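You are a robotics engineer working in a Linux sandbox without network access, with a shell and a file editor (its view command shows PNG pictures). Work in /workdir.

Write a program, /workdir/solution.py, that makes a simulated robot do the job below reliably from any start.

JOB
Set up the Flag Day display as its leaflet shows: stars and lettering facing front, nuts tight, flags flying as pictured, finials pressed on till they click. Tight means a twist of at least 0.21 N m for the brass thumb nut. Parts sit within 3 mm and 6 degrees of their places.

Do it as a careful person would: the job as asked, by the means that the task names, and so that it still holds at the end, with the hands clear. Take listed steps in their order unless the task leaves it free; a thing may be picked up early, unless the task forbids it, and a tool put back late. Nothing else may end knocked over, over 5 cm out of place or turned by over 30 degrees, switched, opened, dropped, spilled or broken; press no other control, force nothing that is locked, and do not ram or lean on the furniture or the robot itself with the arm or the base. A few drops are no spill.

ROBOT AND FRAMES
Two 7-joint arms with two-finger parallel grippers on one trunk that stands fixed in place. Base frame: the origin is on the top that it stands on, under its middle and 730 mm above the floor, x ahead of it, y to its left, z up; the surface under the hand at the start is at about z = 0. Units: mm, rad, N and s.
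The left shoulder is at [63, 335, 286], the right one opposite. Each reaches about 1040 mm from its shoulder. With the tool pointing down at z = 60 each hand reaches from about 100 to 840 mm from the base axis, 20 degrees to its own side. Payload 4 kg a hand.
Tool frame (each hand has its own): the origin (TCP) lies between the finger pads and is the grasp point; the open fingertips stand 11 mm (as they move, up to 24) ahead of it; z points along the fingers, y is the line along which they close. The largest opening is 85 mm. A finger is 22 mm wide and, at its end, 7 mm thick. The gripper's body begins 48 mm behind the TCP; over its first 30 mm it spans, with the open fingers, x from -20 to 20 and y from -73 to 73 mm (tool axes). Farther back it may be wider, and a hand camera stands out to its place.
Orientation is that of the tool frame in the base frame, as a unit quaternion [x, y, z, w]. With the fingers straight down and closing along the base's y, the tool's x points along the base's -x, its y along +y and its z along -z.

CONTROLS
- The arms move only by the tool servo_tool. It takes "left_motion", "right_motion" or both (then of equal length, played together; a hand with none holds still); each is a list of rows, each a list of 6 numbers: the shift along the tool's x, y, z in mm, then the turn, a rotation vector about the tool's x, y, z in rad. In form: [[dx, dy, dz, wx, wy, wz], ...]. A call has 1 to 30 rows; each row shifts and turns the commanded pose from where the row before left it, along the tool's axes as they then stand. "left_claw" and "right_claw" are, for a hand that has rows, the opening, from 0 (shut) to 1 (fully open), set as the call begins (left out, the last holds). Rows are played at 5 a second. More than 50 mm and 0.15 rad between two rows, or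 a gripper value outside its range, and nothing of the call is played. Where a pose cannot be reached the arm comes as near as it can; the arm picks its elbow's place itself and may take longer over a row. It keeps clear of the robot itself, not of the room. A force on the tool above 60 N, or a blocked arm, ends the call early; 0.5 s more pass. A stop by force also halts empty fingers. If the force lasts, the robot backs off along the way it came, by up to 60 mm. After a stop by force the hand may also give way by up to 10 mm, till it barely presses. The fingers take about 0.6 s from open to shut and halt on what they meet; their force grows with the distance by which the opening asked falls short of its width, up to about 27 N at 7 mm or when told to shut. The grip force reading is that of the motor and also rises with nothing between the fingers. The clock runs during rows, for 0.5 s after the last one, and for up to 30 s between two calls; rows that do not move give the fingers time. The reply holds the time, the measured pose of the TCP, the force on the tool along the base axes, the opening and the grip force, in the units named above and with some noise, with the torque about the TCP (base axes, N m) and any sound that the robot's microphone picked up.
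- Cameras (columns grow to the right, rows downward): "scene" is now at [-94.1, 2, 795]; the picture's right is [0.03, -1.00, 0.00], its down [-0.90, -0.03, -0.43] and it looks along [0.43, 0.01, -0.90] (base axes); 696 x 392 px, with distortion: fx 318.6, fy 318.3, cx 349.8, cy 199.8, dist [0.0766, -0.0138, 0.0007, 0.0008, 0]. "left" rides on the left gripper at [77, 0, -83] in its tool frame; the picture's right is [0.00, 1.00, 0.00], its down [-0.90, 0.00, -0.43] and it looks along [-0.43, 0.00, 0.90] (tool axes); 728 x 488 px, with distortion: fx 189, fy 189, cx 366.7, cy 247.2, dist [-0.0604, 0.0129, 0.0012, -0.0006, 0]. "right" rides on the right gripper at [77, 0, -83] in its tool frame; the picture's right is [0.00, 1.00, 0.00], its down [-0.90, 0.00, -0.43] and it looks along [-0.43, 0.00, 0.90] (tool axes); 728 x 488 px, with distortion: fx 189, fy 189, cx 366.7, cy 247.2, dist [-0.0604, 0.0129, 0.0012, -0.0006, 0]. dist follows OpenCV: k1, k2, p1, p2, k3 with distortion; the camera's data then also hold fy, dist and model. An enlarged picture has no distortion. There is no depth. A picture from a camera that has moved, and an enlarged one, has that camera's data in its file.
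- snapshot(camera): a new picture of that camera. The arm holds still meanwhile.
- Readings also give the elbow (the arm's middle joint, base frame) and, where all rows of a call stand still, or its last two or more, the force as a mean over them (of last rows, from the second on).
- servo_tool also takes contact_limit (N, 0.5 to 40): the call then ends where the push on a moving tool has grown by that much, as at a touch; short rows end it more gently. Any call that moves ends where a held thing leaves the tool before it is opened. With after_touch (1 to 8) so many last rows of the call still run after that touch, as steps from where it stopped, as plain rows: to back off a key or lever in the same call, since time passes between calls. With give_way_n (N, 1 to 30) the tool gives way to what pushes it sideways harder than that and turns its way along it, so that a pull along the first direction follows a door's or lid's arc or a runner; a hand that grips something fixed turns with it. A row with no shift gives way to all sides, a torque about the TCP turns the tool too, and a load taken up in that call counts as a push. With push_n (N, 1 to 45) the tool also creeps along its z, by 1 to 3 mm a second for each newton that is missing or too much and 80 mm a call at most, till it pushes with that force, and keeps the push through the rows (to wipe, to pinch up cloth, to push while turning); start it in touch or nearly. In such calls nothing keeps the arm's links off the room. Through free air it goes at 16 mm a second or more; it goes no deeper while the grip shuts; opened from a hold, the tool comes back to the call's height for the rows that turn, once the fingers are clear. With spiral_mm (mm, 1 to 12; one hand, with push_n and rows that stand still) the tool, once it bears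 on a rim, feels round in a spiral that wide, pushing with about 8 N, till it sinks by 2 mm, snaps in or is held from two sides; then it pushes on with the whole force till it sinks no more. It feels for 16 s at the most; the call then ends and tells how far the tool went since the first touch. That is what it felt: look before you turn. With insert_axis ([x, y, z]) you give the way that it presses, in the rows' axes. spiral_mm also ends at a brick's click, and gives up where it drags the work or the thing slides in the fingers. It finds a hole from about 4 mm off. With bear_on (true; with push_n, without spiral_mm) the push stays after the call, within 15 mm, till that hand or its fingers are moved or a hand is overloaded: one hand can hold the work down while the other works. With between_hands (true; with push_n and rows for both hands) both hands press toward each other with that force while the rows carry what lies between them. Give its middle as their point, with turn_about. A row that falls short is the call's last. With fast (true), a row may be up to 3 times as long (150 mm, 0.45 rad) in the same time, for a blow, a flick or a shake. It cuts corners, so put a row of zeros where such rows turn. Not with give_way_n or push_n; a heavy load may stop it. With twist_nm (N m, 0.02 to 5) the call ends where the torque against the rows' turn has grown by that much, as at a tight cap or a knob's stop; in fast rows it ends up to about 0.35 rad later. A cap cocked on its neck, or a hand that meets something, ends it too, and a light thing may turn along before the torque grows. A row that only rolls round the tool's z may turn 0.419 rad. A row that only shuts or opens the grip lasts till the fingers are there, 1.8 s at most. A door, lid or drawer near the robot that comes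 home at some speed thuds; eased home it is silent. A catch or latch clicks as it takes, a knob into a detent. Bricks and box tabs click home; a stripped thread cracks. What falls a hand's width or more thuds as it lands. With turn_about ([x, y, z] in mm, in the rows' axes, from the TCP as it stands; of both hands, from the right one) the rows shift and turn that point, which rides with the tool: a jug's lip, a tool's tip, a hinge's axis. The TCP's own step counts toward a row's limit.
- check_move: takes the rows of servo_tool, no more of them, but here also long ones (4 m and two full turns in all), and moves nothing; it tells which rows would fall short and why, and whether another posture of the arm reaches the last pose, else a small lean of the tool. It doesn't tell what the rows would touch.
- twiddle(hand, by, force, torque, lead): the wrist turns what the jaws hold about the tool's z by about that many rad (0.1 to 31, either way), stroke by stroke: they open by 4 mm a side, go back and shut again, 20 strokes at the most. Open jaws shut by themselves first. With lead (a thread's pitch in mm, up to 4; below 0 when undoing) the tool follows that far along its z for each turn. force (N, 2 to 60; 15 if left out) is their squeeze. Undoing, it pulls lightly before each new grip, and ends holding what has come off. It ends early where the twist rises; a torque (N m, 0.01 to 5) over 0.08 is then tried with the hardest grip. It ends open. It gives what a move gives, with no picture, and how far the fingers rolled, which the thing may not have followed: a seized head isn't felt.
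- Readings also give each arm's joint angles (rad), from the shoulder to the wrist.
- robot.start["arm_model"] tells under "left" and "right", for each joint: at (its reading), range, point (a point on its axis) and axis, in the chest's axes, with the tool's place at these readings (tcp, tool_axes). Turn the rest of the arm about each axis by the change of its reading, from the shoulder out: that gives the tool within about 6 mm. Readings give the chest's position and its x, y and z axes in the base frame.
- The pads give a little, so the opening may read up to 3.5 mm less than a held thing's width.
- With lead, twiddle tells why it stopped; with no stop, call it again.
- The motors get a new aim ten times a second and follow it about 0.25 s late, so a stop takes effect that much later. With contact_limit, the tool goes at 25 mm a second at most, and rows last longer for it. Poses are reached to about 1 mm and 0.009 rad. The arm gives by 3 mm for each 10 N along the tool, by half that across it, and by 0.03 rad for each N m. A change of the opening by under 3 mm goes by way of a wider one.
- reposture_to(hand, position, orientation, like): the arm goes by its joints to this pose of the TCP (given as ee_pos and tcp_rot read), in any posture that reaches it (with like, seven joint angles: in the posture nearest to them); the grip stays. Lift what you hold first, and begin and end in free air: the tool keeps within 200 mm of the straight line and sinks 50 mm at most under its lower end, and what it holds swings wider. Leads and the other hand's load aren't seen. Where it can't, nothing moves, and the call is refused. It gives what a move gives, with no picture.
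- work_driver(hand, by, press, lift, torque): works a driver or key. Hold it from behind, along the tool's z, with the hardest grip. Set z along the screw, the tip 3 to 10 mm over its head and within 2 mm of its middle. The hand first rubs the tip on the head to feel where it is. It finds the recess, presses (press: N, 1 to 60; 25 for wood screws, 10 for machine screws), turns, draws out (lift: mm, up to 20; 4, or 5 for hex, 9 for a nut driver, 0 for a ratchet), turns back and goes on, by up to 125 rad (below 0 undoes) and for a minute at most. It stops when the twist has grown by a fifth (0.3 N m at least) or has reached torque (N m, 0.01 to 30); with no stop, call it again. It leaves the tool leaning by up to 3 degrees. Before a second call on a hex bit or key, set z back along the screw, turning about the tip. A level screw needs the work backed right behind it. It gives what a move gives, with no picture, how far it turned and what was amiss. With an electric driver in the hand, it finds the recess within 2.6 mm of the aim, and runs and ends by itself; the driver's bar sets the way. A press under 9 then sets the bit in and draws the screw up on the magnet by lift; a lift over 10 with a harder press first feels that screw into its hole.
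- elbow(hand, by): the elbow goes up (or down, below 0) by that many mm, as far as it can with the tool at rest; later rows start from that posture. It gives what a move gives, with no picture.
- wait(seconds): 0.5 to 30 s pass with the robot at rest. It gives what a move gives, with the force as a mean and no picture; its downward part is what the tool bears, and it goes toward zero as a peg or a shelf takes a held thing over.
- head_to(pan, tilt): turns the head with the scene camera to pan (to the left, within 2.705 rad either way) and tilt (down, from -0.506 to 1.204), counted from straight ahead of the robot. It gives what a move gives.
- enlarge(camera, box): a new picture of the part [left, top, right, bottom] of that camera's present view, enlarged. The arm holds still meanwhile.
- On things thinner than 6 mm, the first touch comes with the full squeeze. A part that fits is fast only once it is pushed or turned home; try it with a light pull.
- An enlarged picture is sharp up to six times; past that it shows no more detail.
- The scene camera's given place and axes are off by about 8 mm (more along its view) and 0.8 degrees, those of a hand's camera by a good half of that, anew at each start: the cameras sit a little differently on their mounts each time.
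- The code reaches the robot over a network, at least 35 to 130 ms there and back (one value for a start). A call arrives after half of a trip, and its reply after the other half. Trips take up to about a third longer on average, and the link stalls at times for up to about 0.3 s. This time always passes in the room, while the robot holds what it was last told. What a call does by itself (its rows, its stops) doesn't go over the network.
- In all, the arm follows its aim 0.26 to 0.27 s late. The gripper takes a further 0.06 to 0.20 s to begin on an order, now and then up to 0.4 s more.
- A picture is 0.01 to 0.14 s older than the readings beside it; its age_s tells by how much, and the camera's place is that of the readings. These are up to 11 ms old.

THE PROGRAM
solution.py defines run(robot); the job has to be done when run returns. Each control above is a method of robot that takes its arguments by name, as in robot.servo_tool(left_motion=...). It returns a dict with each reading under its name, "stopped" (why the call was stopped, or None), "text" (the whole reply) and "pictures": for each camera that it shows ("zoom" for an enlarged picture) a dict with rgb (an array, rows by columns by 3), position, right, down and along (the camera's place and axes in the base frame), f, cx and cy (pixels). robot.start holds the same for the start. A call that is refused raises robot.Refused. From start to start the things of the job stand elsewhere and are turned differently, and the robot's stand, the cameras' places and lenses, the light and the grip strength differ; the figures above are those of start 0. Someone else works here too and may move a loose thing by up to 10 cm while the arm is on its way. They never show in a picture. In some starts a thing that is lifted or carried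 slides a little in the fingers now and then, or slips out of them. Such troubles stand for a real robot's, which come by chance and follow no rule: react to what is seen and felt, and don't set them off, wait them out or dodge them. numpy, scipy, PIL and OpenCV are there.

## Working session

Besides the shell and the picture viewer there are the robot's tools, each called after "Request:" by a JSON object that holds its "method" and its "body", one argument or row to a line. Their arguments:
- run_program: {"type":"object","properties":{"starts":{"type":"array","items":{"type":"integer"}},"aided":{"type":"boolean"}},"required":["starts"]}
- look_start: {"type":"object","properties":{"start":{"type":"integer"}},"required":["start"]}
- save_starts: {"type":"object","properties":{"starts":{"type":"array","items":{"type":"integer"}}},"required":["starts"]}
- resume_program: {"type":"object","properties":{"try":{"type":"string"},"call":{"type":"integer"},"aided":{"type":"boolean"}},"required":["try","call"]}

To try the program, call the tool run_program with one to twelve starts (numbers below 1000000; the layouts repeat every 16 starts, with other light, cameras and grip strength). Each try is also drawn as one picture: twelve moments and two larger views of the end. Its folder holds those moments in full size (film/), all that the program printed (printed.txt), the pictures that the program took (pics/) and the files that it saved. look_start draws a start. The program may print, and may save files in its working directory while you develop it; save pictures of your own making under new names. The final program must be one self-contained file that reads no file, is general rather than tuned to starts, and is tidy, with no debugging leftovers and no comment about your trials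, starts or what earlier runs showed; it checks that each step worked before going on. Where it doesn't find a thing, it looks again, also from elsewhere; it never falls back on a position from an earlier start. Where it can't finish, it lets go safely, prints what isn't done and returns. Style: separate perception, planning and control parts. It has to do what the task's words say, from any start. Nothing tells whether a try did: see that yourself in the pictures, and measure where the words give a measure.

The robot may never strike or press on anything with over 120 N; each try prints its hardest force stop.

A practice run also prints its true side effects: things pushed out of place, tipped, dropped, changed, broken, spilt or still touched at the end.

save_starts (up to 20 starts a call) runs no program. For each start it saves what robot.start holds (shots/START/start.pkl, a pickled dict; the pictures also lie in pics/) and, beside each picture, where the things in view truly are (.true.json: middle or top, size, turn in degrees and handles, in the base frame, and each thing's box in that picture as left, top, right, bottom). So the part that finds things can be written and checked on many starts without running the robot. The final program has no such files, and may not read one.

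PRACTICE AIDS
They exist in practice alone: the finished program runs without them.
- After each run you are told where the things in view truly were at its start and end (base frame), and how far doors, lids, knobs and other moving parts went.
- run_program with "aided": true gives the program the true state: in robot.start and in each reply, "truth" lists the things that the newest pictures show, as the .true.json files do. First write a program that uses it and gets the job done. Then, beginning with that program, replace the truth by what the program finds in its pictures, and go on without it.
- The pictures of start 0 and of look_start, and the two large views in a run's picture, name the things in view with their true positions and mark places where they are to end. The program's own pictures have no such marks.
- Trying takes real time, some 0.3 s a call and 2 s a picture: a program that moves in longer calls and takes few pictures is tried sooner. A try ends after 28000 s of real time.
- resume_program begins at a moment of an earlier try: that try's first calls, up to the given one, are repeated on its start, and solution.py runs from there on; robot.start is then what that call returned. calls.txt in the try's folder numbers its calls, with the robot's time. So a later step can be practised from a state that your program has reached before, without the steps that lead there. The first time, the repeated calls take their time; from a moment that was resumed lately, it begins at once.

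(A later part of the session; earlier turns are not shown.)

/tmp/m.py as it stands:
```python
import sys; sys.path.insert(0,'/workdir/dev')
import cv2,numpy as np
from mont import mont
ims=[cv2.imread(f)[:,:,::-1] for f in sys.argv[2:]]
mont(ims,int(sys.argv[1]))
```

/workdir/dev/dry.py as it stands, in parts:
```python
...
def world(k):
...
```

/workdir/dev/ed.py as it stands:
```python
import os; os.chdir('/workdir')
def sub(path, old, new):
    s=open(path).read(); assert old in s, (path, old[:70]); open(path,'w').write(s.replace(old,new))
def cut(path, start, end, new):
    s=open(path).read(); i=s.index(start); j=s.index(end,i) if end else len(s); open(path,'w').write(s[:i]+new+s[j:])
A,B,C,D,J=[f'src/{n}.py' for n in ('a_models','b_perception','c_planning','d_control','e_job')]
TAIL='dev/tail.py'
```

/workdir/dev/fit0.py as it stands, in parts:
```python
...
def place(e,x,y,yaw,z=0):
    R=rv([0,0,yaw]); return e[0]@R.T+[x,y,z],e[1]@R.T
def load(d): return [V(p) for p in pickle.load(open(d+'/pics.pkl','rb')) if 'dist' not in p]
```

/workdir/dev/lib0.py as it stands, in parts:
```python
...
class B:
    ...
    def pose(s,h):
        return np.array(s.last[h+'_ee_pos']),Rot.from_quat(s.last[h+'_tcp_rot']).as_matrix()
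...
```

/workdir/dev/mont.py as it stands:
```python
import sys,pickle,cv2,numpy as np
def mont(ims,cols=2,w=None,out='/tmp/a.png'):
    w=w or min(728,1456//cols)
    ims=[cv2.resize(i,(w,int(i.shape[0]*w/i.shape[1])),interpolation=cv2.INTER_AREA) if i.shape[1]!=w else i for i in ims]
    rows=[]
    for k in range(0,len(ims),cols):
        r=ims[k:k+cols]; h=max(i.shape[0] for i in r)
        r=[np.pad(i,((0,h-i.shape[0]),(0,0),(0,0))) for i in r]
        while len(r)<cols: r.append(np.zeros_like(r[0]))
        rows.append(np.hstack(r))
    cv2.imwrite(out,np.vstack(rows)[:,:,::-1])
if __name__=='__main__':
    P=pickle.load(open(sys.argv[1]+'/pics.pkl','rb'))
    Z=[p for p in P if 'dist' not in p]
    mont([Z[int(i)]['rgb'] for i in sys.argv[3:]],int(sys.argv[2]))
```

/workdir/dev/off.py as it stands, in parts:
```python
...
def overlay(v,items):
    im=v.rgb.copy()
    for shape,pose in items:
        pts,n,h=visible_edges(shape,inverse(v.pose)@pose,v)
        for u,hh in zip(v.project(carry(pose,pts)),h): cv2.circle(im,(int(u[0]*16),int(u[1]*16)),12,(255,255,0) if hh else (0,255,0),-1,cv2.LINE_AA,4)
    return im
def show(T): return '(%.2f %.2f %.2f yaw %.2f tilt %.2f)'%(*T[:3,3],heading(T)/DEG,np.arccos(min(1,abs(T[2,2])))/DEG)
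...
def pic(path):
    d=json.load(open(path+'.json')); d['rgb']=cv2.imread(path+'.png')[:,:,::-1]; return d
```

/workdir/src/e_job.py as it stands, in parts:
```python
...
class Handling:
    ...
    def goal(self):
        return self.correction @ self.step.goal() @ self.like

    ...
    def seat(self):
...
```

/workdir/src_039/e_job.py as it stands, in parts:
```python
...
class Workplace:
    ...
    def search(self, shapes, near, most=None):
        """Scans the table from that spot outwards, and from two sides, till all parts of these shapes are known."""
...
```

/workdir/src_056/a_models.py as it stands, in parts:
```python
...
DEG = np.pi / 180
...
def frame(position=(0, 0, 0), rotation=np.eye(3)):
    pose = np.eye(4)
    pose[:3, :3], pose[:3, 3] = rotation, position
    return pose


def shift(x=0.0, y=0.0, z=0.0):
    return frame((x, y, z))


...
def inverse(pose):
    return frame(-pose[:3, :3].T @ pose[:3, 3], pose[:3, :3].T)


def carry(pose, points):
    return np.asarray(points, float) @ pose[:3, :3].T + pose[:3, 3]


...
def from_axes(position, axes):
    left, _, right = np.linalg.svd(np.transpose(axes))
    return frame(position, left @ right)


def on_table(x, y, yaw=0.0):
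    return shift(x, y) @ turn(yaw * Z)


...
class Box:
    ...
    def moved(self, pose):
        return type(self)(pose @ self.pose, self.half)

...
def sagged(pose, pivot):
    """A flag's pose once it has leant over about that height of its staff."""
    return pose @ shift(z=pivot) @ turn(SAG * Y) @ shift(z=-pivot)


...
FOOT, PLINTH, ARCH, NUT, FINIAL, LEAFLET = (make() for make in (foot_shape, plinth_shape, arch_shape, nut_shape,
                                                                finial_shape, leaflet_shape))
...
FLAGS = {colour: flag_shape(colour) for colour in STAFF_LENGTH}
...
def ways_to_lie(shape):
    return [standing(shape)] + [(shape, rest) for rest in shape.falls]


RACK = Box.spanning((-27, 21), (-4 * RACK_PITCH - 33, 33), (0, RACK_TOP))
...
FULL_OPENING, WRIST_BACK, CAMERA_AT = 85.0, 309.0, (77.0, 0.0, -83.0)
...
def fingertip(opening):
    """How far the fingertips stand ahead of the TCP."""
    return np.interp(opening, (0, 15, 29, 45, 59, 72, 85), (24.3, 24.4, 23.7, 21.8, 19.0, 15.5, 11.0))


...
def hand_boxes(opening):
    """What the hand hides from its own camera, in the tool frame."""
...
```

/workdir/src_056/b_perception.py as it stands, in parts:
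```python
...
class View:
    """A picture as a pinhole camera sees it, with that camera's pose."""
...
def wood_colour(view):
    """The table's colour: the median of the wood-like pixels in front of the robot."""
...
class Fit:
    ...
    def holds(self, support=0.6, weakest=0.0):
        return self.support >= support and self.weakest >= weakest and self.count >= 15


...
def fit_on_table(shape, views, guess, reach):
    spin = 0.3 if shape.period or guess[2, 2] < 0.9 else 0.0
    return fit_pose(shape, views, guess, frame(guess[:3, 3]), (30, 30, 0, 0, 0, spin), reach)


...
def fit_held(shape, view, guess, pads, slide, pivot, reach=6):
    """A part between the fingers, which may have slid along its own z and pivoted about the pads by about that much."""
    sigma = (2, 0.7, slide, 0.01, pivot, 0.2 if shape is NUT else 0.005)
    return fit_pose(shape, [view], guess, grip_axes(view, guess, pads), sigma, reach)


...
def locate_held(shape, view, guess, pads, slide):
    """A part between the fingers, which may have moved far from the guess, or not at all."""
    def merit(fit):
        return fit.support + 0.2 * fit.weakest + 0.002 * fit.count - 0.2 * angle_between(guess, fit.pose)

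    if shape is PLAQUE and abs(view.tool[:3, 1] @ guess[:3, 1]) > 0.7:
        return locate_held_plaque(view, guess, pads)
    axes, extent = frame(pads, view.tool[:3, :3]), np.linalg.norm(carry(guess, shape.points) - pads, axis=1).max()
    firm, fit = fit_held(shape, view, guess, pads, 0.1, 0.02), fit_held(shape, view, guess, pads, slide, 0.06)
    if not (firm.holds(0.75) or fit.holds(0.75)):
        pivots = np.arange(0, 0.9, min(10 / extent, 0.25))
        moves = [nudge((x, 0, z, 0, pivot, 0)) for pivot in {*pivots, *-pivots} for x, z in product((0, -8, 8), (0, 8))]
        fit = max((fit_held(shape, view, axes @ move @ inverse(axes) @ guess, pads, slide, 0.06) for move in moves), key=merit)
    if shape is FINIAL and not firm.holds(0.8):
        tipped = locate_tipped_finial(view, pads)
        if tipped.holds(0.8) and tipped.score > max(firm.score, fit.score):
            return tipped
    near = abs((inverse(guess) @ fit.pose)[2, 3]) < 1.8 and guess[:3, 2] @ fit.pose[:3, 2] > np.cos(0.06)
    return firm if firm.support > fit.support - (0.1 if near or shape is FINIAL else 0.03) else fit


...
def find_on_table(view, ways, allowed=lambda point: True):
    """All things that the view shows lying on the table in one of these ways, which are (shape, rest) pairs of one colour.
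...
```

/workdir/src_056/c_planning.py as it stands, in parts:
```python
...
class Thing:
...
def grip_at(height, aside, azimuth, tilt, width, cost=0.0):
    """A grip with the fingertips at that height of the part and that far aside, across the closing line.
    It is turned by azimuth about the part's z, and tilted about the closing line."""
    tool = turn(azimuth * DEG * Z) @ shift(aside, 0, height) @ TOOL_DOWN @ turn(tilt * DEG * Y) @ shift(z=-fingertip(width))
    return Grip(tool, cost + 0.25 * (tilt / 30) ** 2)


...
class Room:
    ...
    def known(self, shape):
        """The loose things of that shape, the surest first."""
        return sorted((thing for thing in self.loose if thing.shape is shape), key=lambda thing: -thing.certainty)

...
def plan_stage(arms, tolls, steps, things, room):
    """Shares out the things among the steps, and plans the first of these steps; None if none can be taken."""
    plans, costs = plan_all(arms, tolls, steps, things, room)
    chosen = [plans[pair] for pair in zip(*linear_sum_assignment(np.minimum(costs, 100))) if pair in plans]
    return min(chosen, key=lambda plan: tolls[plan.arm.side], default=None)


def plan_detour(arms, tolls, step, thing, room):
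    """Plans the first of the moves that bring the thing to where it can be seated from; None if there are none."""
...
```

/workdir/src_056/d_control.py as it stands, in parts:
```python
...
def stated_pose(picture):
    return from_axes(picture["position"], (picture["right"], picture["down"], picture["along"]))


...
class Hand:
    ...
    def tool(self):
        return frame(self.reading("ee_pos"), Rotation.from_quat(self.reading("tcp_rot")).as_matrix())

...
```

View /tmp/a.png

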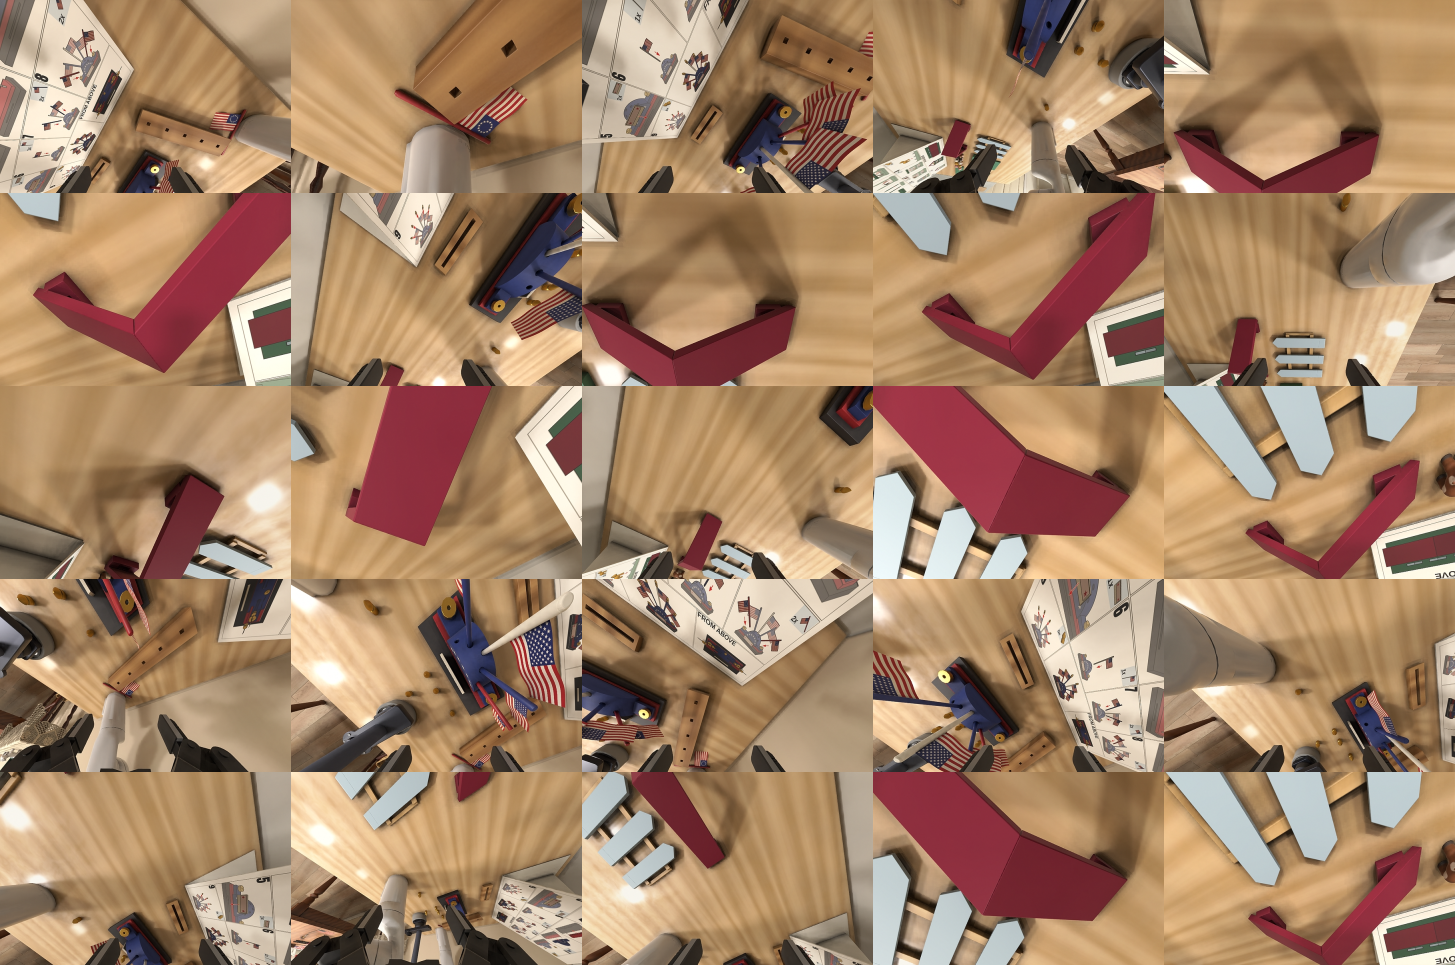

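```bash
cd /workdir/runs/056_start166; sed -n 290,345p calls.txt | awk '{printf "%s:%s:%s ",$1,$2,substr($4,1,4)}'; echo; python3 /tmp/m.py 5 $(ls pics/*.png | tail -45 | head -20); ls pics/*.png | tail -45 | head -20 | tr '\n' ' '; cp /tmp/a.png /tmp/b.png; cd ../056_start169; ls pics/*.png | tr '\n' ' ' | sed 's/pics.//g; s/_zoom.png//g'; python3 - <<E
import json,glob
for f in sorted(glob.glob('/workdir/shots/9/pics/*scene*.true.json')):
    t=json.load(open(f)); t=t['things'] if isinstance(t,dict) else t
    for x in t:
        if any(k in x['name'] for k in ('finial','flag')): print(x['name'],x['centre'])
E
```

```text
290:667.9:serv 291:669.5:serv 292:671.2:serv 293:673.3:serv 294:684.5:repo 295:686.6:serv 296:686.7:enla 297:686.9:enla 298:688.5:serv 299:692.5:serv 300:695.3:serv 301:697.6:serv 302:698.9:serv 303:700.6:serv 304:702.3:serv 305:705.0:repo 306:705.1:enla 307:708.8:serv 308:715.1:repo 309:716.0:serv 310:716.1:enla 311:719.4:serv 312:720.8:serv 313:722.5:serv 314:724.4:serv 315:729.8:repo 316:732.2:serv 317:732.2:enla 318:732.4:enla 319:732.5:enla 320:734.2:serv 321:738.2:serv 322:741.1:serv 323:743.2:serv 324:744.6:serv 325:746.3:serv 326:748.0:serv 327:750.6:repo 328:750.7:enla 329:754.3:serv 330:760.0:repo 331:760.0:enla 332:763.1:serv 333:764.7:serv 334:766.5:serv 335:767.8:serv 336:769.0:serv 337:771.4:serv 338:773.0:serv 339:774.8:serv 340:786.7:repo 341:787.0:enla 342:788.8:repo 343:788.9:enla 344:797.5:repo 345:797.5:enla 
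pics/322_zoom.png pics/332_zoom.png pics/335_zoom.png pics/343_zoom.png pics/344_zoom.png pics/353_zoom.png pics/358_zoom.png pics/365_zoom.png pics/366_zoom.png pics/367_zoom.png pics/377_zoom.png pics/380_zoom.png pics/391_zoom.png pics/393_zoom.png pics/395_zoom.png pics/398_zoom.png pics/401_zoom.png pics/403_zoom.png pics/406_zoom.png pics/409_zoom.png 000_left.png 000_right.png 000_scene.png 008_scene.png 012_left.png 013 016 018 021 027_right.png 028 031 033 036 039 041 044 047 049 052 054 057 059 062 064 068 077 078 086 091 099 100 108 113 121 122 126 171 177 184 185 190 232 237 244 245 257 261 269 270 279 283 293 294 304 311 318 319 329 332 339 340 341 351 355 364 365 375 378 383 387 391 398 399 409 413 417 422 429 430 439 442 447 451 458 459 470 474 478 481 492 495 499 502 509 510 522 526 529 533 537 540 544 547 552 556 561 570 572 575 580 588 590 594 599 608 612 614 617 619 622 625 628 633 638 642 646 651 655 660 664 667 671 675 678 680 682 684 688 691 695 698 700 702 706 708 712 715 720 725 729 733 738 743 747 751 753 757 760 762 764 768 770 774 777 782 787 791 795 799 802 806 810 813 815 819 824 828 832 834 838 842 845 847 850 855 859 861 864 868 872 red-staffed tin flag [207.0, -334.0, 84.0]
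blue-staffed tin flag [319.0, -343.0, 91.0]
white-staffed tin flag [430.0, -351.0, 99.0]
blue-staffed tin flag [375.0, -346.0, 91.0]
red-staffed tin flag [263.0, -338.0, 84.0]
flag day plaque [473.0, -25.0, 26.0]
gilt finial [255.0, 75.0, 17.0]
gilt finial [277.0, 21.0, 17.0]
gilt finial [196.0, -2.0, 17.0]
gilt finial [232.0, 3.0, 17.0]
gilt finial [276.0, -165.0, 17.0]
```

View /tmp/b.png

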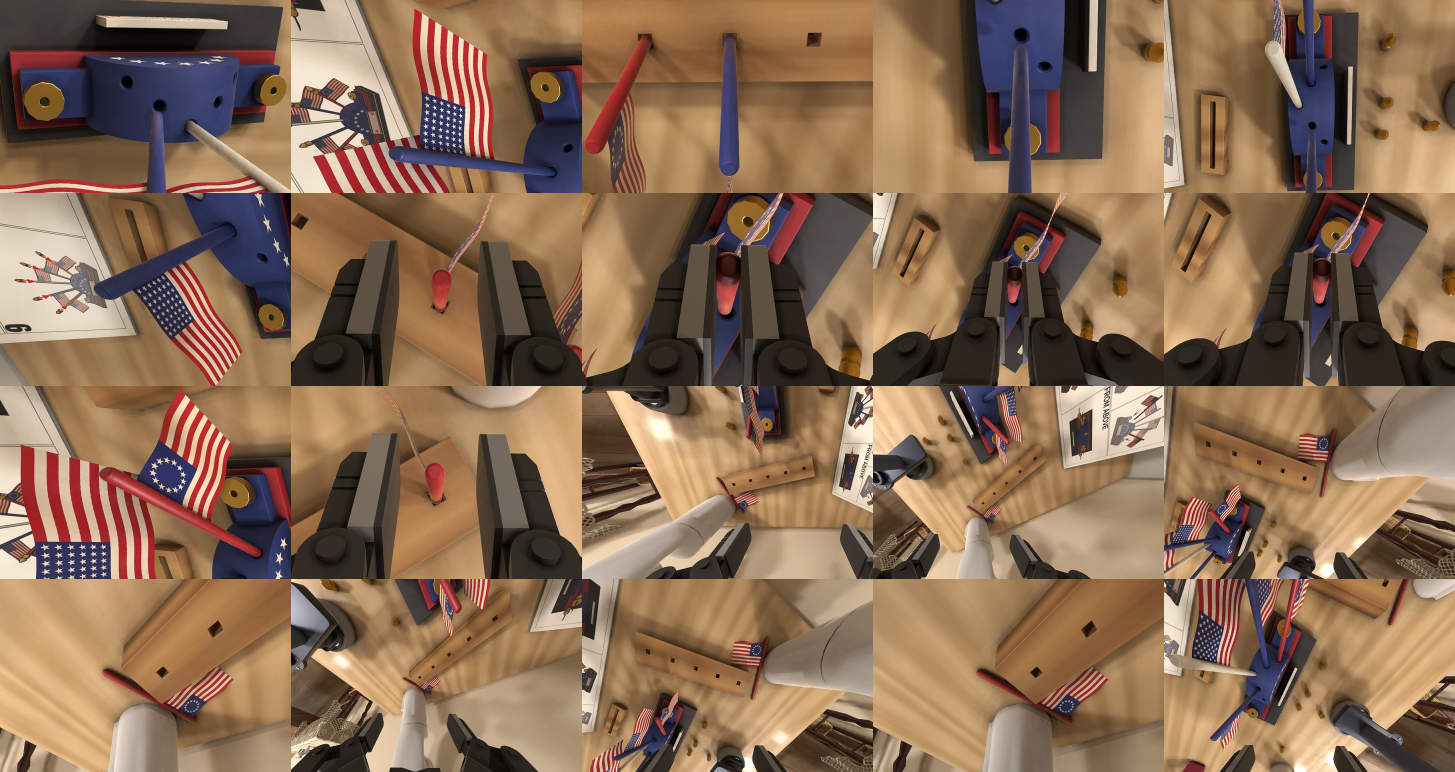

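```bash
cd /workdir/dev; cat > t100.py <<'E'
from off import *
d='/workdir/runs/056_start170/pics/'
M=frame(CAMERA_AT, np.array([[0,1,0],[-0.9,0,-0.433],[-0.433,0,0.9]]).T); M=from_axes(M[:3,3],M[:3,:3].T)
p=pic(d+'027_right'); v0=View(p,stated_pose(p)); wood=wood_colour(v0)
def V(n,op):
    p=pic(d+n); v=View(p,stated_pose(p)); v.wood=wood; v.tool=v.pose@inverse(M); v.screens=[b.moved(v.tool) for b in hand_boxes(op)]; return v
v=V('054_zoom',70); f=fit_on_table(PLINTH,[v],on_table(355,161,1*DEG),10); print(show(f.pose),f.support,f.weakest,show(v.tool))
ims=[]
for n in ('063_zoom','140_zoom'):
  v=V(n,58); pads=carry(v.tool,(fingertip(58)-8)*Z)
  for x in range(-100,101,10):
    g=v.tool@inverse(grip_at(2,x,0,0,58).tool); f=fit_held(PLINTH,v,g,pads,2,.06)
    print(n,x,'%.2f %.2f %d'%(f.support,f.weakest,f.count),(inverse(v.tool)@f.pose)[:3,3],f.values[4])
    if x in (0,60,-60): ims.append(overlay(v,[(PLINTH,f.pose)]))
mont(ims,3) if 0 else None
for i,im in enumerate(ims): cv2.imwrite('/tmp/i%d.png'%i,im[:,:,::-1])
E
python3 t100.py; python3 /tmp/m.py 3 /tmp/i[0-5].png; sed -n 1,58p ../src/d_control.py
```

```text
(364.36 158.66 0.00 yaw 0.75 tilt 0.00) 1.0 1.0 (357.24 160.41 75.59 yaw 0.87 tilt 0.23)
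063_zoom -100 0.44 0.00 22 [-99.19   2.01  16.67] -0.03254540544088777
063_zoom -90 0.55 0.00 30 [-88.02   1.99  16.  ] -0.05161945557833454
063_zoom -80 0.53 0.00 33 [-79.74   1.96  15.95] -0.05695867716288766
063_zoom -70 0.61 0.04 42 [-68.46   1.9   16.53] -0.05855316718268125
063_zoom -60 0.62 0.00 48 [-60.34   1.93  17.16] -0.055560965879971676
063_zoom -50 0.64 0.00 55 [-50.37   1.87  17.63] -0.057014002350323084
063_zoom -40 0.68 0.00 64 [-40.41   1.8   18.11] -0.05987812106299122
063_zoom -30 0.70 0.03 76 [-29.26   1.68  18.59] -0.06479586588264814
063_zoom -20 0.74 0.03 89 [-19.56   1.66  19.23] -0.06626698441752474
063_zoom -10 0.72 0.00 97 [-10.54   1.57  19.75] -0.06794741676928931
063_zoom 0 0.75 0.00 114 [-0.57  1.52 20.42] -0.06836925788854525
063_zoom 10 0.76 0.00 129 [ 9.4   1.46 21.07] -0.0691745325252354
063_zoom 20 0.96 0.95 145 [19.37  1.41 21.77] -0.06963288360697821
063_zoom 30 0.97 0.97 158 [29.34  1.37 22.48] -0.06949842354850314
063_zoom 40 0.97 0.96 174 [39.32  1.32 23.16] -0.0696552242846453
063_zoom 50 0.99 0.98 219 [55.91  1.26 25.26] -0.062118775017317274
063_zoom 60 0.98 0.96 222 [58.22  1.21 24.23] -0.07034352245475209
063_zoom 70 0.92 0.17 220 [72.02  1.16 25.77] -0.06948598831550018
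063_zoom 80 0.92 0.26 225 [78.85  1.13 25.92] -0.07285059188271478
063_zoom 90 0.90 0.05 230 [88.97  1.1  26.72] -0.07435940077146957
063_zoom 100 0.89 0.00 238 [96.74  1.08 27.16] -0.07668908415527154
140_zoom -100 0.33 0.05 17 [-98.41   1.29  30.98] 0.09008005053791822
140_zoom -90 0.34 0.00 20 [-87.72   1.35  32.01] 0.12294364123215061
140_zoom -80 0.38 0.00 24 [-77.39   1.35  32.14] 0.14910858692756926
140_zoom -70 0.42 0.00 30 [-67.12   1.33  30.82] 0.15364086644203434
140_zoom -60 0.42 0.00 34 [-56.74   1.34  29.32] 0.15544839241408442
140_zoom -50 0.46 0.00 42 [-48.     1.33  27.93] 0.15663248949499003
140_zoom -40 0.51 0.03 53 [-36.94   1.34  26.23] 0.1574366264849947
140_zoom -30 0.54 0.00 64 [-28.23   1.36  24.83] 0.15789975271149667
140_zoom -20 0.55 0.03 74 [-20.13   1.37  23.5 ] 0.15783533382519438
140_zoom -10 0.57 0.00 91 [-8.48  1.4  21.69] 0.15820760645663207
140_zoom 0 0.59 0.00 114 [ 1.38  1.43 20.11] 0.15717646840040983
140_zoom 10 0.79 0.79 134 [11.25  1.46 18.55] 0.1571939112251177
140_zoom 20 0.79 0.78 158 [21.13  1.49 16.99] 0.15742300249239582
140_zoom 30 0.77 0.00 191 [31.01  1.52 15.41] 0.1573138592685726
140_zoom 40 0.82 0.07 239 [40.46  1.55 13.83] 0.15681142250158506
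140_zoom 50 0.95 0.75 380 [54.98  1.6  12.26] 0.16220787988209082
140_zoom 60 0.95 0.88 413 [57.73  1.59 10.76] 0.15426760432061362
140_zoom 70 0.92 0.06 373 [69.11  1.64  9.21] 0.15540782142011672
140_zoom 80 0.91 0.17 346 [79.82  1.68  7.64] 0.15607444867707065
140_zoom 90 0.90 0.05 320 [89.29  1.72  6.14] 0.15537205509791968
140_zoom 100 0.88 0.15 291 [100.17   1.77   4.52] 0.15592429880722944


# ======================================================================================
# Control
# ======================================================================================

STILL = [0.0] * 6


class Link:
    """Calls the robot and keeps its newest readings."""

    def __init__(self, robot):
        self.robot, self.readings = robot, dict(robot.start)
        self.clicks = 0

    def call(self, control, **arguments):
        try:
            reply = getattr(self.robot, control)(**arguments)
        except self.robot.Refused as refusal:
            raise Refusal(f"{control} was refused: {refusal}") from refusal
        self.readings.update(reply)
        self.clicks += any(sound in str(reply.get("heard")) for sound in ("snap", "click"))
        return reply


def stated_pose(picture):
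    return from_axes(picture["position"], (picture["right"], picture["down"], picture["along"]))


class Camera:
    def __init__(self, link, name):
        self.link, self.name = link, name
        self.first = link.readings["pictures"][name]
        self.wood = None

    def take(self, pose, points):
        """A picture, enlarged so that it just holds the points if any are given; pose is where the camera is."""
        if points is None:
            return self.link.call("snapshot", camera=self.name)["pictures"][self.name]
        local = carry(inverse(pose), points)
        rays = np.c_[np.clip(local[:, :2] / np.maximum(local[:, 2:], 1.0), -2, 2), np.ones(len(local))]
        lens = np.array([[self.first["f"], 0, self.first["cx"]], [0, self.first["fy"], self.first["cy"]], [0, 0, 1]])
        pixels = cv2.projectPoints(rays, np.zeros(3), np.zeros(3), lens, np.asarray(self.first["dist"], float))[0][:, 0]
        size = np.array(self.first["rgb"].shape[1::-1])
        low, high = np.clip(pixels.min(axis=0), 0, size), np.clip(pixels.max(axis=0), 0, size)
        span = size * np.clip(((high - low) / size).max(), 1 / 6, 1)
        corner = np.clip((low + high - span) / 2, 0, size - span)
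        return self.link.call("enlarge", camera=self.name, box=[int(n) for n in (*corner, *(corner + span))])["pictures"]["zoom"]

    def view(self, picture, pose):
        view = View(picture, pose)
        if self.wood is None:
            self.wood = wood_colour(view)
        view.wood = self.wood
        return view
```

View /tmp/a.png

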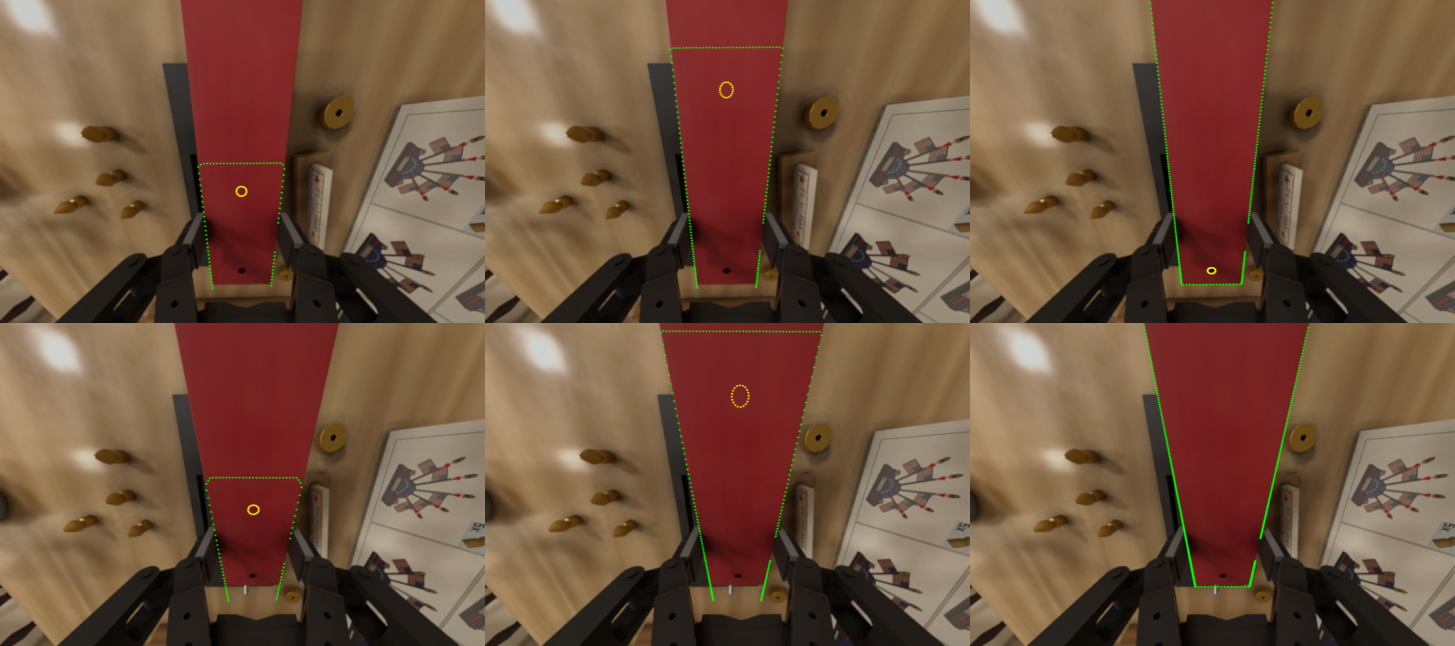

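```bash
cd /workdir/dev; python3 - <<'E'
from ed import *
sub(B,'''    if shape is FINIAL and not firm.holds(0.8):
        tipped''','''    if shape in (PLINTH, ARCH) and max(firm.weakest, fit.weakest) < 0.3:    # its ends are amiss: it may be held far off its middle
        shifted = max((fit_held(shape, view, fit.pose @ shift(x), pads, slide, 0.06) for x in range(-104, 105, 8)),
                      key=lambda option: option.score * (0.5 + option.weakest))
        if shifted.holds(0.8, 0.5):
            return shifted
    if shape is FINIAL and not firm.holds(0.8):
        tipped''')
E
cat > t101.py <<'E'
exec(open('t100.py').read().split("ims=[]")[0])
for n in ('063_zoom','067_zoom','140_zoom','145_zoom'):
  v=V(n,58); pads=carry(v.tool,(fingertip(58)-8)*Z); t=time.time()
  f=locate_held(PLINTH,v,v.tool@inverse(grip_at(2,0,0,0,58).tool),pads,2.); print(n,f.support,f.weakest,(inverse(v.tool)@f.pose)[:3,3],time.time()-t)
E
python3 t101.py
for s in ../runs/053_start*; do awk '/\* plan (plinth|arch)/{p=1} /\* plan .* nut/{p=0} p&&/\* in hand/' $s/log.txt | grep -o 'sup [0-9./]*' | tr '\n' ' '; done; echo
cat > t102.py <<'E'
from dry import *
def full(k):
    job=world(k); room=job.place.room
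    for steps in job.stages[:-1]:
        for st in steps:
            room.loose.remove(room.known(st.shape)[0]); st.thing=Thing(st.shape,sagged(st.goal(),15) if st.shape in FLAGS.values() else st.goal()); room.mounted.append(st.thing)
    room.loose=[]; return job
if __name__=='__main__':
  job=full(9); room=job.place.room; arms=job.arms; st=job.stages[-1][1]; print(st.name, room.stands[RACK][:3,3], room.right_limit)
  tolls=dict(left=0,right=.25)
  for yaw in range(0,180,30):
    th=Thing(FINIAL,on_table(174,-276,yaw*DEG)@shift(-17)@FINIAL.falls[0]); room.loose=[th]; t=time.time()
    p=plan_stage(arms,tolls,[st],[th],room); q=plan_detour(arms,tolls,st,th,room)
    print(yaw,p and (p.arm.side,p.cost),q and (q.arm.side,q.cost,q.step.seat[2,2]),time.time()-t,flush=True)
E
python3 t102.py
```

```text
(364.36 158.66 0.00 yaw 0.75 tilt 0.00) 1.0 1.0 (357.24 160.41 75.59 yaw 0.87 tilt 0.23)
063_zoom 0.9910313901345291 0.9819819819819819 [57.37  1.24 24.56] 0.5205216407775879
067_zoom 0.981651376146789 0.9629629629629629 [57.7   1.27 24.55] 0.49409008026123047
140_zoom 0.803680981595092 0.7931034482758621 [ 8.97  1.46 19.5 ] 2.446652889251709
145_zoom 0.8146067415730337 0.8072289156626506 [10.19  1.6  19.8 ] 2.5951361656188965
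sup 1.00/1.00 sup 0.97/0.94 sup 1.00/0.99 sup 0.99/0.96 sup 0.98/0.85 sup 0.95/0.88 sup 0.96/0.92 sup 0.99/0.99 sup 0.96/0.90 sup 0.99/0.99 sup 0.99/0.97 sup 0.89/0.79 sup 0.85/0.82 sup 0.86/0.84 sup 0.89/0.84 sup 0.90/0.84 sup 0.87/0.85 sup 0.88/0.87 sup 0.91/0.85 sup 0.92/0.88 sup 0.91/0.84 sup 0.91/0.88 sup 0.93/0.90 sup 0.92/0.86 sup 0.91/0.88 sup 1.00/1.00 sup 1.00/1.00 sup 0.99/0.99 sup 0.96/0.94 sup 0.97/0.93 sup 0.98/0.97 sup 0.99/0.98 sup 0.98/0.95 sup 0.98/0.86 sup 0.99/0.98 sup 1.00/1.00 sup 0.97/0.94 sup 0.97/0.95 sup 0.99/0.96 sup 0.97/0.91 sup 1.00/1.00 sup 0.99/0.97 
finial of the right red flag [ 432.58 -314.09    0.  ] -521.4138817722364
0 None None 7.50076961517334
30 None None 7.824328660964966
60 None None 8.485143423080444
90 None None 8.789621591567993
120 None None 8.827243089675903
150 None ('left', np.float64(1.3058224391313182), np.float64(0.024432178152653247)) 10.481361150741577
```

```bash
cd /workdir/runs/056_start169/pics; python3 /tmp/m.py 6 $(for n in 492 495 499 502 509 510 522 526 529 533 537 540 544 547 552 556 561 570 572 575 580 588 590 594 599 608 612 614 617 619; do echo ${n}_zoom.png; done)
```

```text
(no output)
```

View /tmp/a.png

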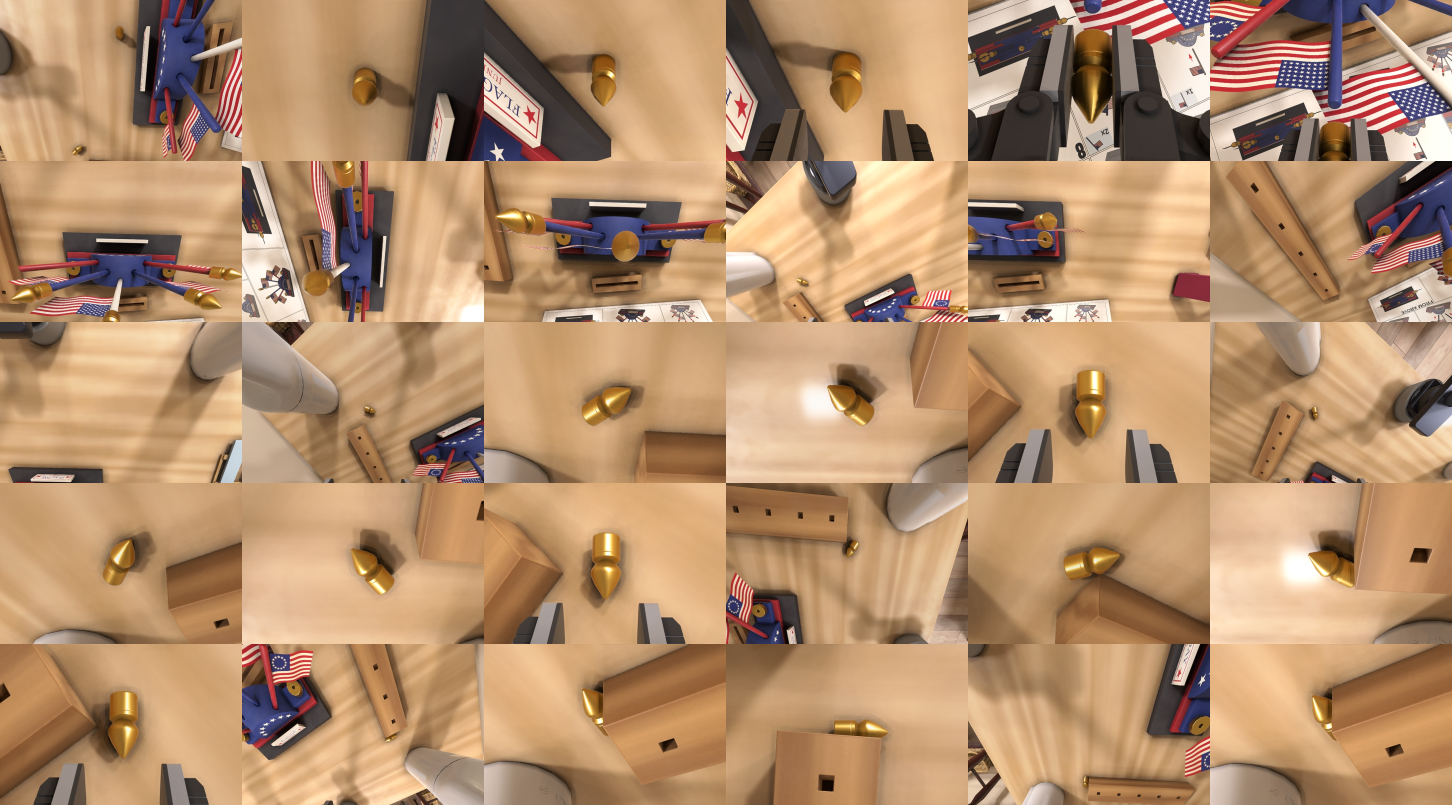

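```bash
cd /workdir/dev; cat > t103.py <<'E'
from off import *
d='/workdir/runs/056_start169/pics/'
p=pic(d+'012_left'); wood=wood_colour(View(p,stated_pose(p)))
calls=[l.split() for l in open(d+'../calls.txt')]; shots=[c for c in calls if c[3] in('enlarge','snapshot')]
names=sorted(f.split('/')[-1][:-4] for f in glob.glob(d+'*.png'))[3:]
for n,c in zip(names,shots):
    if not 428<int(n[:3])<630: continue
    p=pic(d+n); v=View(p,stated_pose(p)); v.wood=wood
    fs=find_on_table(v,ways_to_lie(FINIAL),lambda q:np.linalg.norm(q[:2]-(200,-230))<110)
    print(n,c[0],c[1],[(carry(f.pose,FINIAL.middle)[:2].round(0).tolist(),f.pose[:3,2].round(2).tolist(),round(f.support,2)) for _,f in fs])
E
python3 t103.py; sed -n 380,560p ../runs/056_start169/calls.txt | awk '{printf "%s:%d:%s ",$1,$2,substr($4,1,1)}'
```

```text
429_zoom 378 817.3 []
430_zoom 379 817.5 []
439_zoom 388 835.7 []
442_zoom 391 841.0 []
447_zoom 395 849.3 []
451_zoom 399 859.6 []
458_zoom 406 873.2 []
459_zoom 407 873.3 []
470_zoom 417 896.9 []
474_zoom 421 903.1 []
478_zoom 425 911.6 []
481_zoom 428 919.0 []
492_zoom 438 947.8 [([157.0, -230.0], [0.0, 0.0, 1.0], 0.75)]
495_zoom 441 952.7 []
499_zoom 445 964.6 []
502_zoom 448 972.8 []
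509_zoom 455 987.4 []
510_zoom 456 987.5 []
522_zoom 467 1007.3 []
526_zoom 471 1015.4 []
529_zoom 474 1022.1 []
533_zoom 478 1027.2 []
537_zoom 482 1032.8 []
540_zoom 485 1037.0 []
544_zoom 489 1042.9 []
547_zoom 492 1048.7 [([164.0, -231.0], [0.0, 0.0, 1.0], 0.88)]
552_zoom 496 1065.1 [([156.0, -234.0], [0.75, 0.66, 0.02], 0.79)]
556_zoom 500 1073.8 [([154.0, -226.0], [0.74, 0.67, 0.02], 0.8)]
561_zoom 505 1090.8 [([160.0, -231.0], [0.74, 0.67, 0.02], 0.71)]
570_zoom 513 1108.1 [([172.0, -232.0], [0.0, 0.0, 1.0], 0.85)]
572_zoom 515 1116.5 [([160.0, -239.0], [0.76, 0.65, 0.02], 0.77)]
575_zoom 518 1121.2 [([161.0, -233.0], [0.76, 0.65, 0.02], 0.8)]
580_zoom 523 1132.3 [([167.0, -238.0], [0.76, 0.65, 0.02], 0.75)]
588_zoom 531 1152.7 [([176.0, -245.0], [0.61, 0.79, 0.02], 0.91)]
590_zoom 533 1158.9 [([172.0, -256.0], [0.61, 0.79, 0.02], 0.77)]
594_zoom 536 1168.8 [([168.0, -249.0], [0.59, 0.8, 0.02], 0.81)]
599_zoom 541 1182.6 [([175.0, -253.0], [0.61, 0.79, 0.02], 0.73)]
608_zoom 550 1201.6 [([172.0, -277.0], [0.0, 0.0, 1.0], 0.69)]
612_zoom 554 1209.3 []
614_zoom 556 1220.1 []
617_zoom 558 1235.5 [([173.0, -279.0], [0.0, 0.0, 1.0], 0.86)]
619_zoom 560 1241.2 []
622_zoom 563 1253.2 []
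625_zoom 566 1266.4 [([173.0, -271.0], [0.02, 1.0, 0.02], 0.81)]
628_zoom 569 1273.3 [([171.0, -272.0], [-0.01, 1.0, 0.02], 0.65)]
380:819:s 381:822:s 382:825:s 383:827:s 384:829:s 385:831:s 386:832:s 387:835:r 388:835:e 389:839:r 390:841:s 391:841:e 392:843:s 393:848:r 394:849:s 395:849:e 396:855:s 397:858:r 398:859:s 399:859:e 400:862:s 401:864:s 402:865:s 403:867:s 404:871:r 405:873:s 406:873:e 407:873:e 408:875:s 409:878:s 410:881:s 411:883:s 412:885:s 413:886:s 414:888:s 415:895:r 416:896:s 417:896:e 418:898:s 419:901:r 420:903:s 421:903:e 422:906:s 423:910:r 424:911:s 425:911:e 426:915:s 427:918:r 428:919:e 429:922:s 430:923:s 431:925:s 432:926:s 433:930:r 434:931:s 435:934:s 436:936:s 437:947:r 438:947:e 439:951:r 440:952:s 441:952:e 442:954:s 443:963:r 444:964:s 445:964:e 446:970:s 447:972:r 448:972:e 449:976:s 450:977:s 451:978:s 452:980:s 453:986:r 454:987:s 455:987:e 456:987:e 457:989:s 458:992:s 459:996:s 460:997:s 461:999:s 462:1001:s 463:1002:s 464:1004:s 465:1006:r 466:1007:s 467:1007:e 468:1008:s 469:1014:r 470:1015:s 471:1015:e 472:1016:s 473:1022:r 474:1022:e 475:1023:s 476:1025:r 477:1027:s 478:1027:e 479:1028:s 480:1031:r 481:1032:s 482:1032:e 483:1036:r 484:1036:s 485:1037:e 486:1038:s 487:1041:r 488:1042:s 489:1042:e 490:1047:r 491:1048:s 492:1048:e 493:1051:s 494:1054:r 495:1065:r 496:1065:e 497:1067:s 498:1072:r 499:1073:s 500:1073:e 501:1076:s 502:1077:s 503:1089:r 504:1090:s 505:1090:e 506:1093:s 507:1095:s 508:1096:s 509:1099:s 510:1100:s 511:1102:s 512:1108:r 513:1108:e 514:1116:r 515:1116:e 516:1120:r 517:1121:s 518:1121:e 519:1123:s 520:1125:s 521:1130:r 522:1132:s 523:1132:e 524:1135:s 525:1137:s 526:1138:s 527:1140:s 528:1142:s 529:1143:s 530:1152:r 531:1152:e 532:1158:r 533:1158:e 534:1160:s 535:1168:r 536:1168:e 537:1172:s 538:1178:r 539:1181:r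 540:1182:s 541:1182:e 542:1185:s 543:1187:s 544:1188:s 545:1190:s 546:1192:s 547:1194:s 548:1199:r 549:1201:s 550:1201:e 551:1203:s 552:1207:r 553:1209:s 554:1209:e 555:1220:r 556:1220:e 557:1235:r 558:1235:e 559:1241:r 560:1241:e 
```

```bash
cd /workdir/runs; python3 - <<'E'
import glob,re
for f in sorted(glob.glob('0[3-5]*/log.txt')):
    L=open(f).read().split('\n')
    for i,l in enumerate(L):
        m=re.match(r'\* pick finial.*?<(\S+) (\S+) (\S+) \|',l)
        if m and float(m[3])>3 and float(m[3])<12:
            pl=[x for x in L[:i] if x.startswith('* plan')][-1]
            print(f[:12],re.search(r'(left|right) [\d.]+ <.*?>',pl)[0],'|',l[l.index('<'):l.index('>')+1], re.search(r'sup \S+ n \d+ v \S+ \S+',l)[0])
            for x in L[i+1:i+5]: print('      ',x[:170])
E
cat ../dev/x7.py
```

```text
034_start7/l right 1.77 <-18.17 0.00 34.59 | 180.00 30.00 180.00> | <205.01 -379.89 7.50 | -84.61 74.94 132.40> sup 0.34/0.24 n 34 v [1.27 6.44
       * SETBACK the part for the finial of the white flag is not where it was
       388 servo {claw: 0.39} 2r0 r t916 p[148.1 -438.1 52.9] F[-0.1 -0.1 0.9] w32.6 g0 
       389 servo {lim: 10.0} 9r[32.96 -10.35 -20.16] r t918 p[147.9 -438.2 93.9] F[0.7 -0.1 0.3] w32.6 g0 
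       # checkpoint 389
FD = {}
def _fetch_drop_flag(self, plan):
    _fetch(self, plan)
    if FD and self.shape in FLAGS.values() and upright(plan.thing.pose):
        up, dx, dy, tip = FD.popitem()[1]; h = self.hand; trace('TEST DROP', up, dx, dy, tip)
        h.glide(shift(z=up) @ h.aim); away = unit(self.room.stands[RACK][:3, 0] * -1)
        h.glide(frame(dx * away + dy * self.room.stands[RACK][:3, 1]) @ h.aim @ turn(tip * Y)); h.play([STILL] * 2, self.step.width + 10); h.squeeze()
Handling.fetch = _fetch_drop_flag
_real_run = _run
def _run(robot):
    if 'truth' not in robot.start: return _real_run(robot)
    Job.SETBACKS = 4
    job = Job(robot); job.persist(job.place.survey); job.foot.thing = job.place.room.foot
    rng = np.random.default_rng(int(abs(job.foot.thing.pose[1, 3]) // 5) + int(job.foot.thing.pose[0, 3] // 5))
    def one(steps, drop=True):
        for s in steps[:1]:
            if drop: FD[s.name] = (rng.uniform(0, 30), rng.uniform(20, 70), rng.uniform(-20, 20), rng.uniform(-0.15, 0.15))
        try:
            while todo := [s for s in steps if s.thing is None]: job.persist(lambda: job.do_one_of(todo))
            return True
        except (Setback, DeadEnd) as e: trace('STOPPED', e); print('FAILED', steps[0].name, e)
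    S = job.stages
    if not (one(S[0], False) and one(S[1], False)): return
    k = rng.integers(2); one(S[4], k == 0) and one(S[5], k == 1) and one(S[6])Traceback (most recent call last):
  File "<stdin>", line 8, in <module>
TypeError: 'NoneType' object is not subscriptable
```

```bash
cd /workdir/runs; python3 - <<'E'
import glob,re
for f in sorted(glob.glob('0[3-5]*/log.txt')):
    L=open(f).read().split('\n')
    for i,l in enumerate(L):
        m=re.match(r'\* pick finial.*?<(\S+) (\S+) (\S+) \|',l)
        if m and float(m[3])>3 and float(m[3])<12:
            pl=([x for x in L[:i] if x.startswith('* plan')] or [''])[-1]
            g=re.search(r'(left|right) [\d.]+ <.*?>',pl)
            print(f[:13],g and g[0],'|',l[l.index('<'):l.index('>')+1], re.search(r'sup \S+ n \d+ v \S+ \S+',l)[0])
            for x in L[i+1:i+4]: print('      ',x[:150])
E
```

```text
034_start7/lo right 1.77 <-18.17 0.00 34.59 | 180.00 30.00 180.00> | <205.01 -379.89 7.50 | -84.61 74.94 132.40> sup 0.34/0.24 n 34 v [1.27 6.44
       * SETBACK the part for the finial of the white flag is not where it was
       388 servo {claw: 0.39} 2r0 r t916 p[148.1 -438.1 52.9] F[-0.1 -0.1 0.9] w32.6 g0 
       389 servo {lim: 10.0} 9r[32.96 -10.35 -20.16] r t918 p[147.9 -438.2 93.9] F[0.7 -0.1 0.3] w32.6 g0 Traceback (most recent call last):
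  File "<stdin>", line 9, in <module>
TypeError: 'NoneType' object is not subscriptable
```

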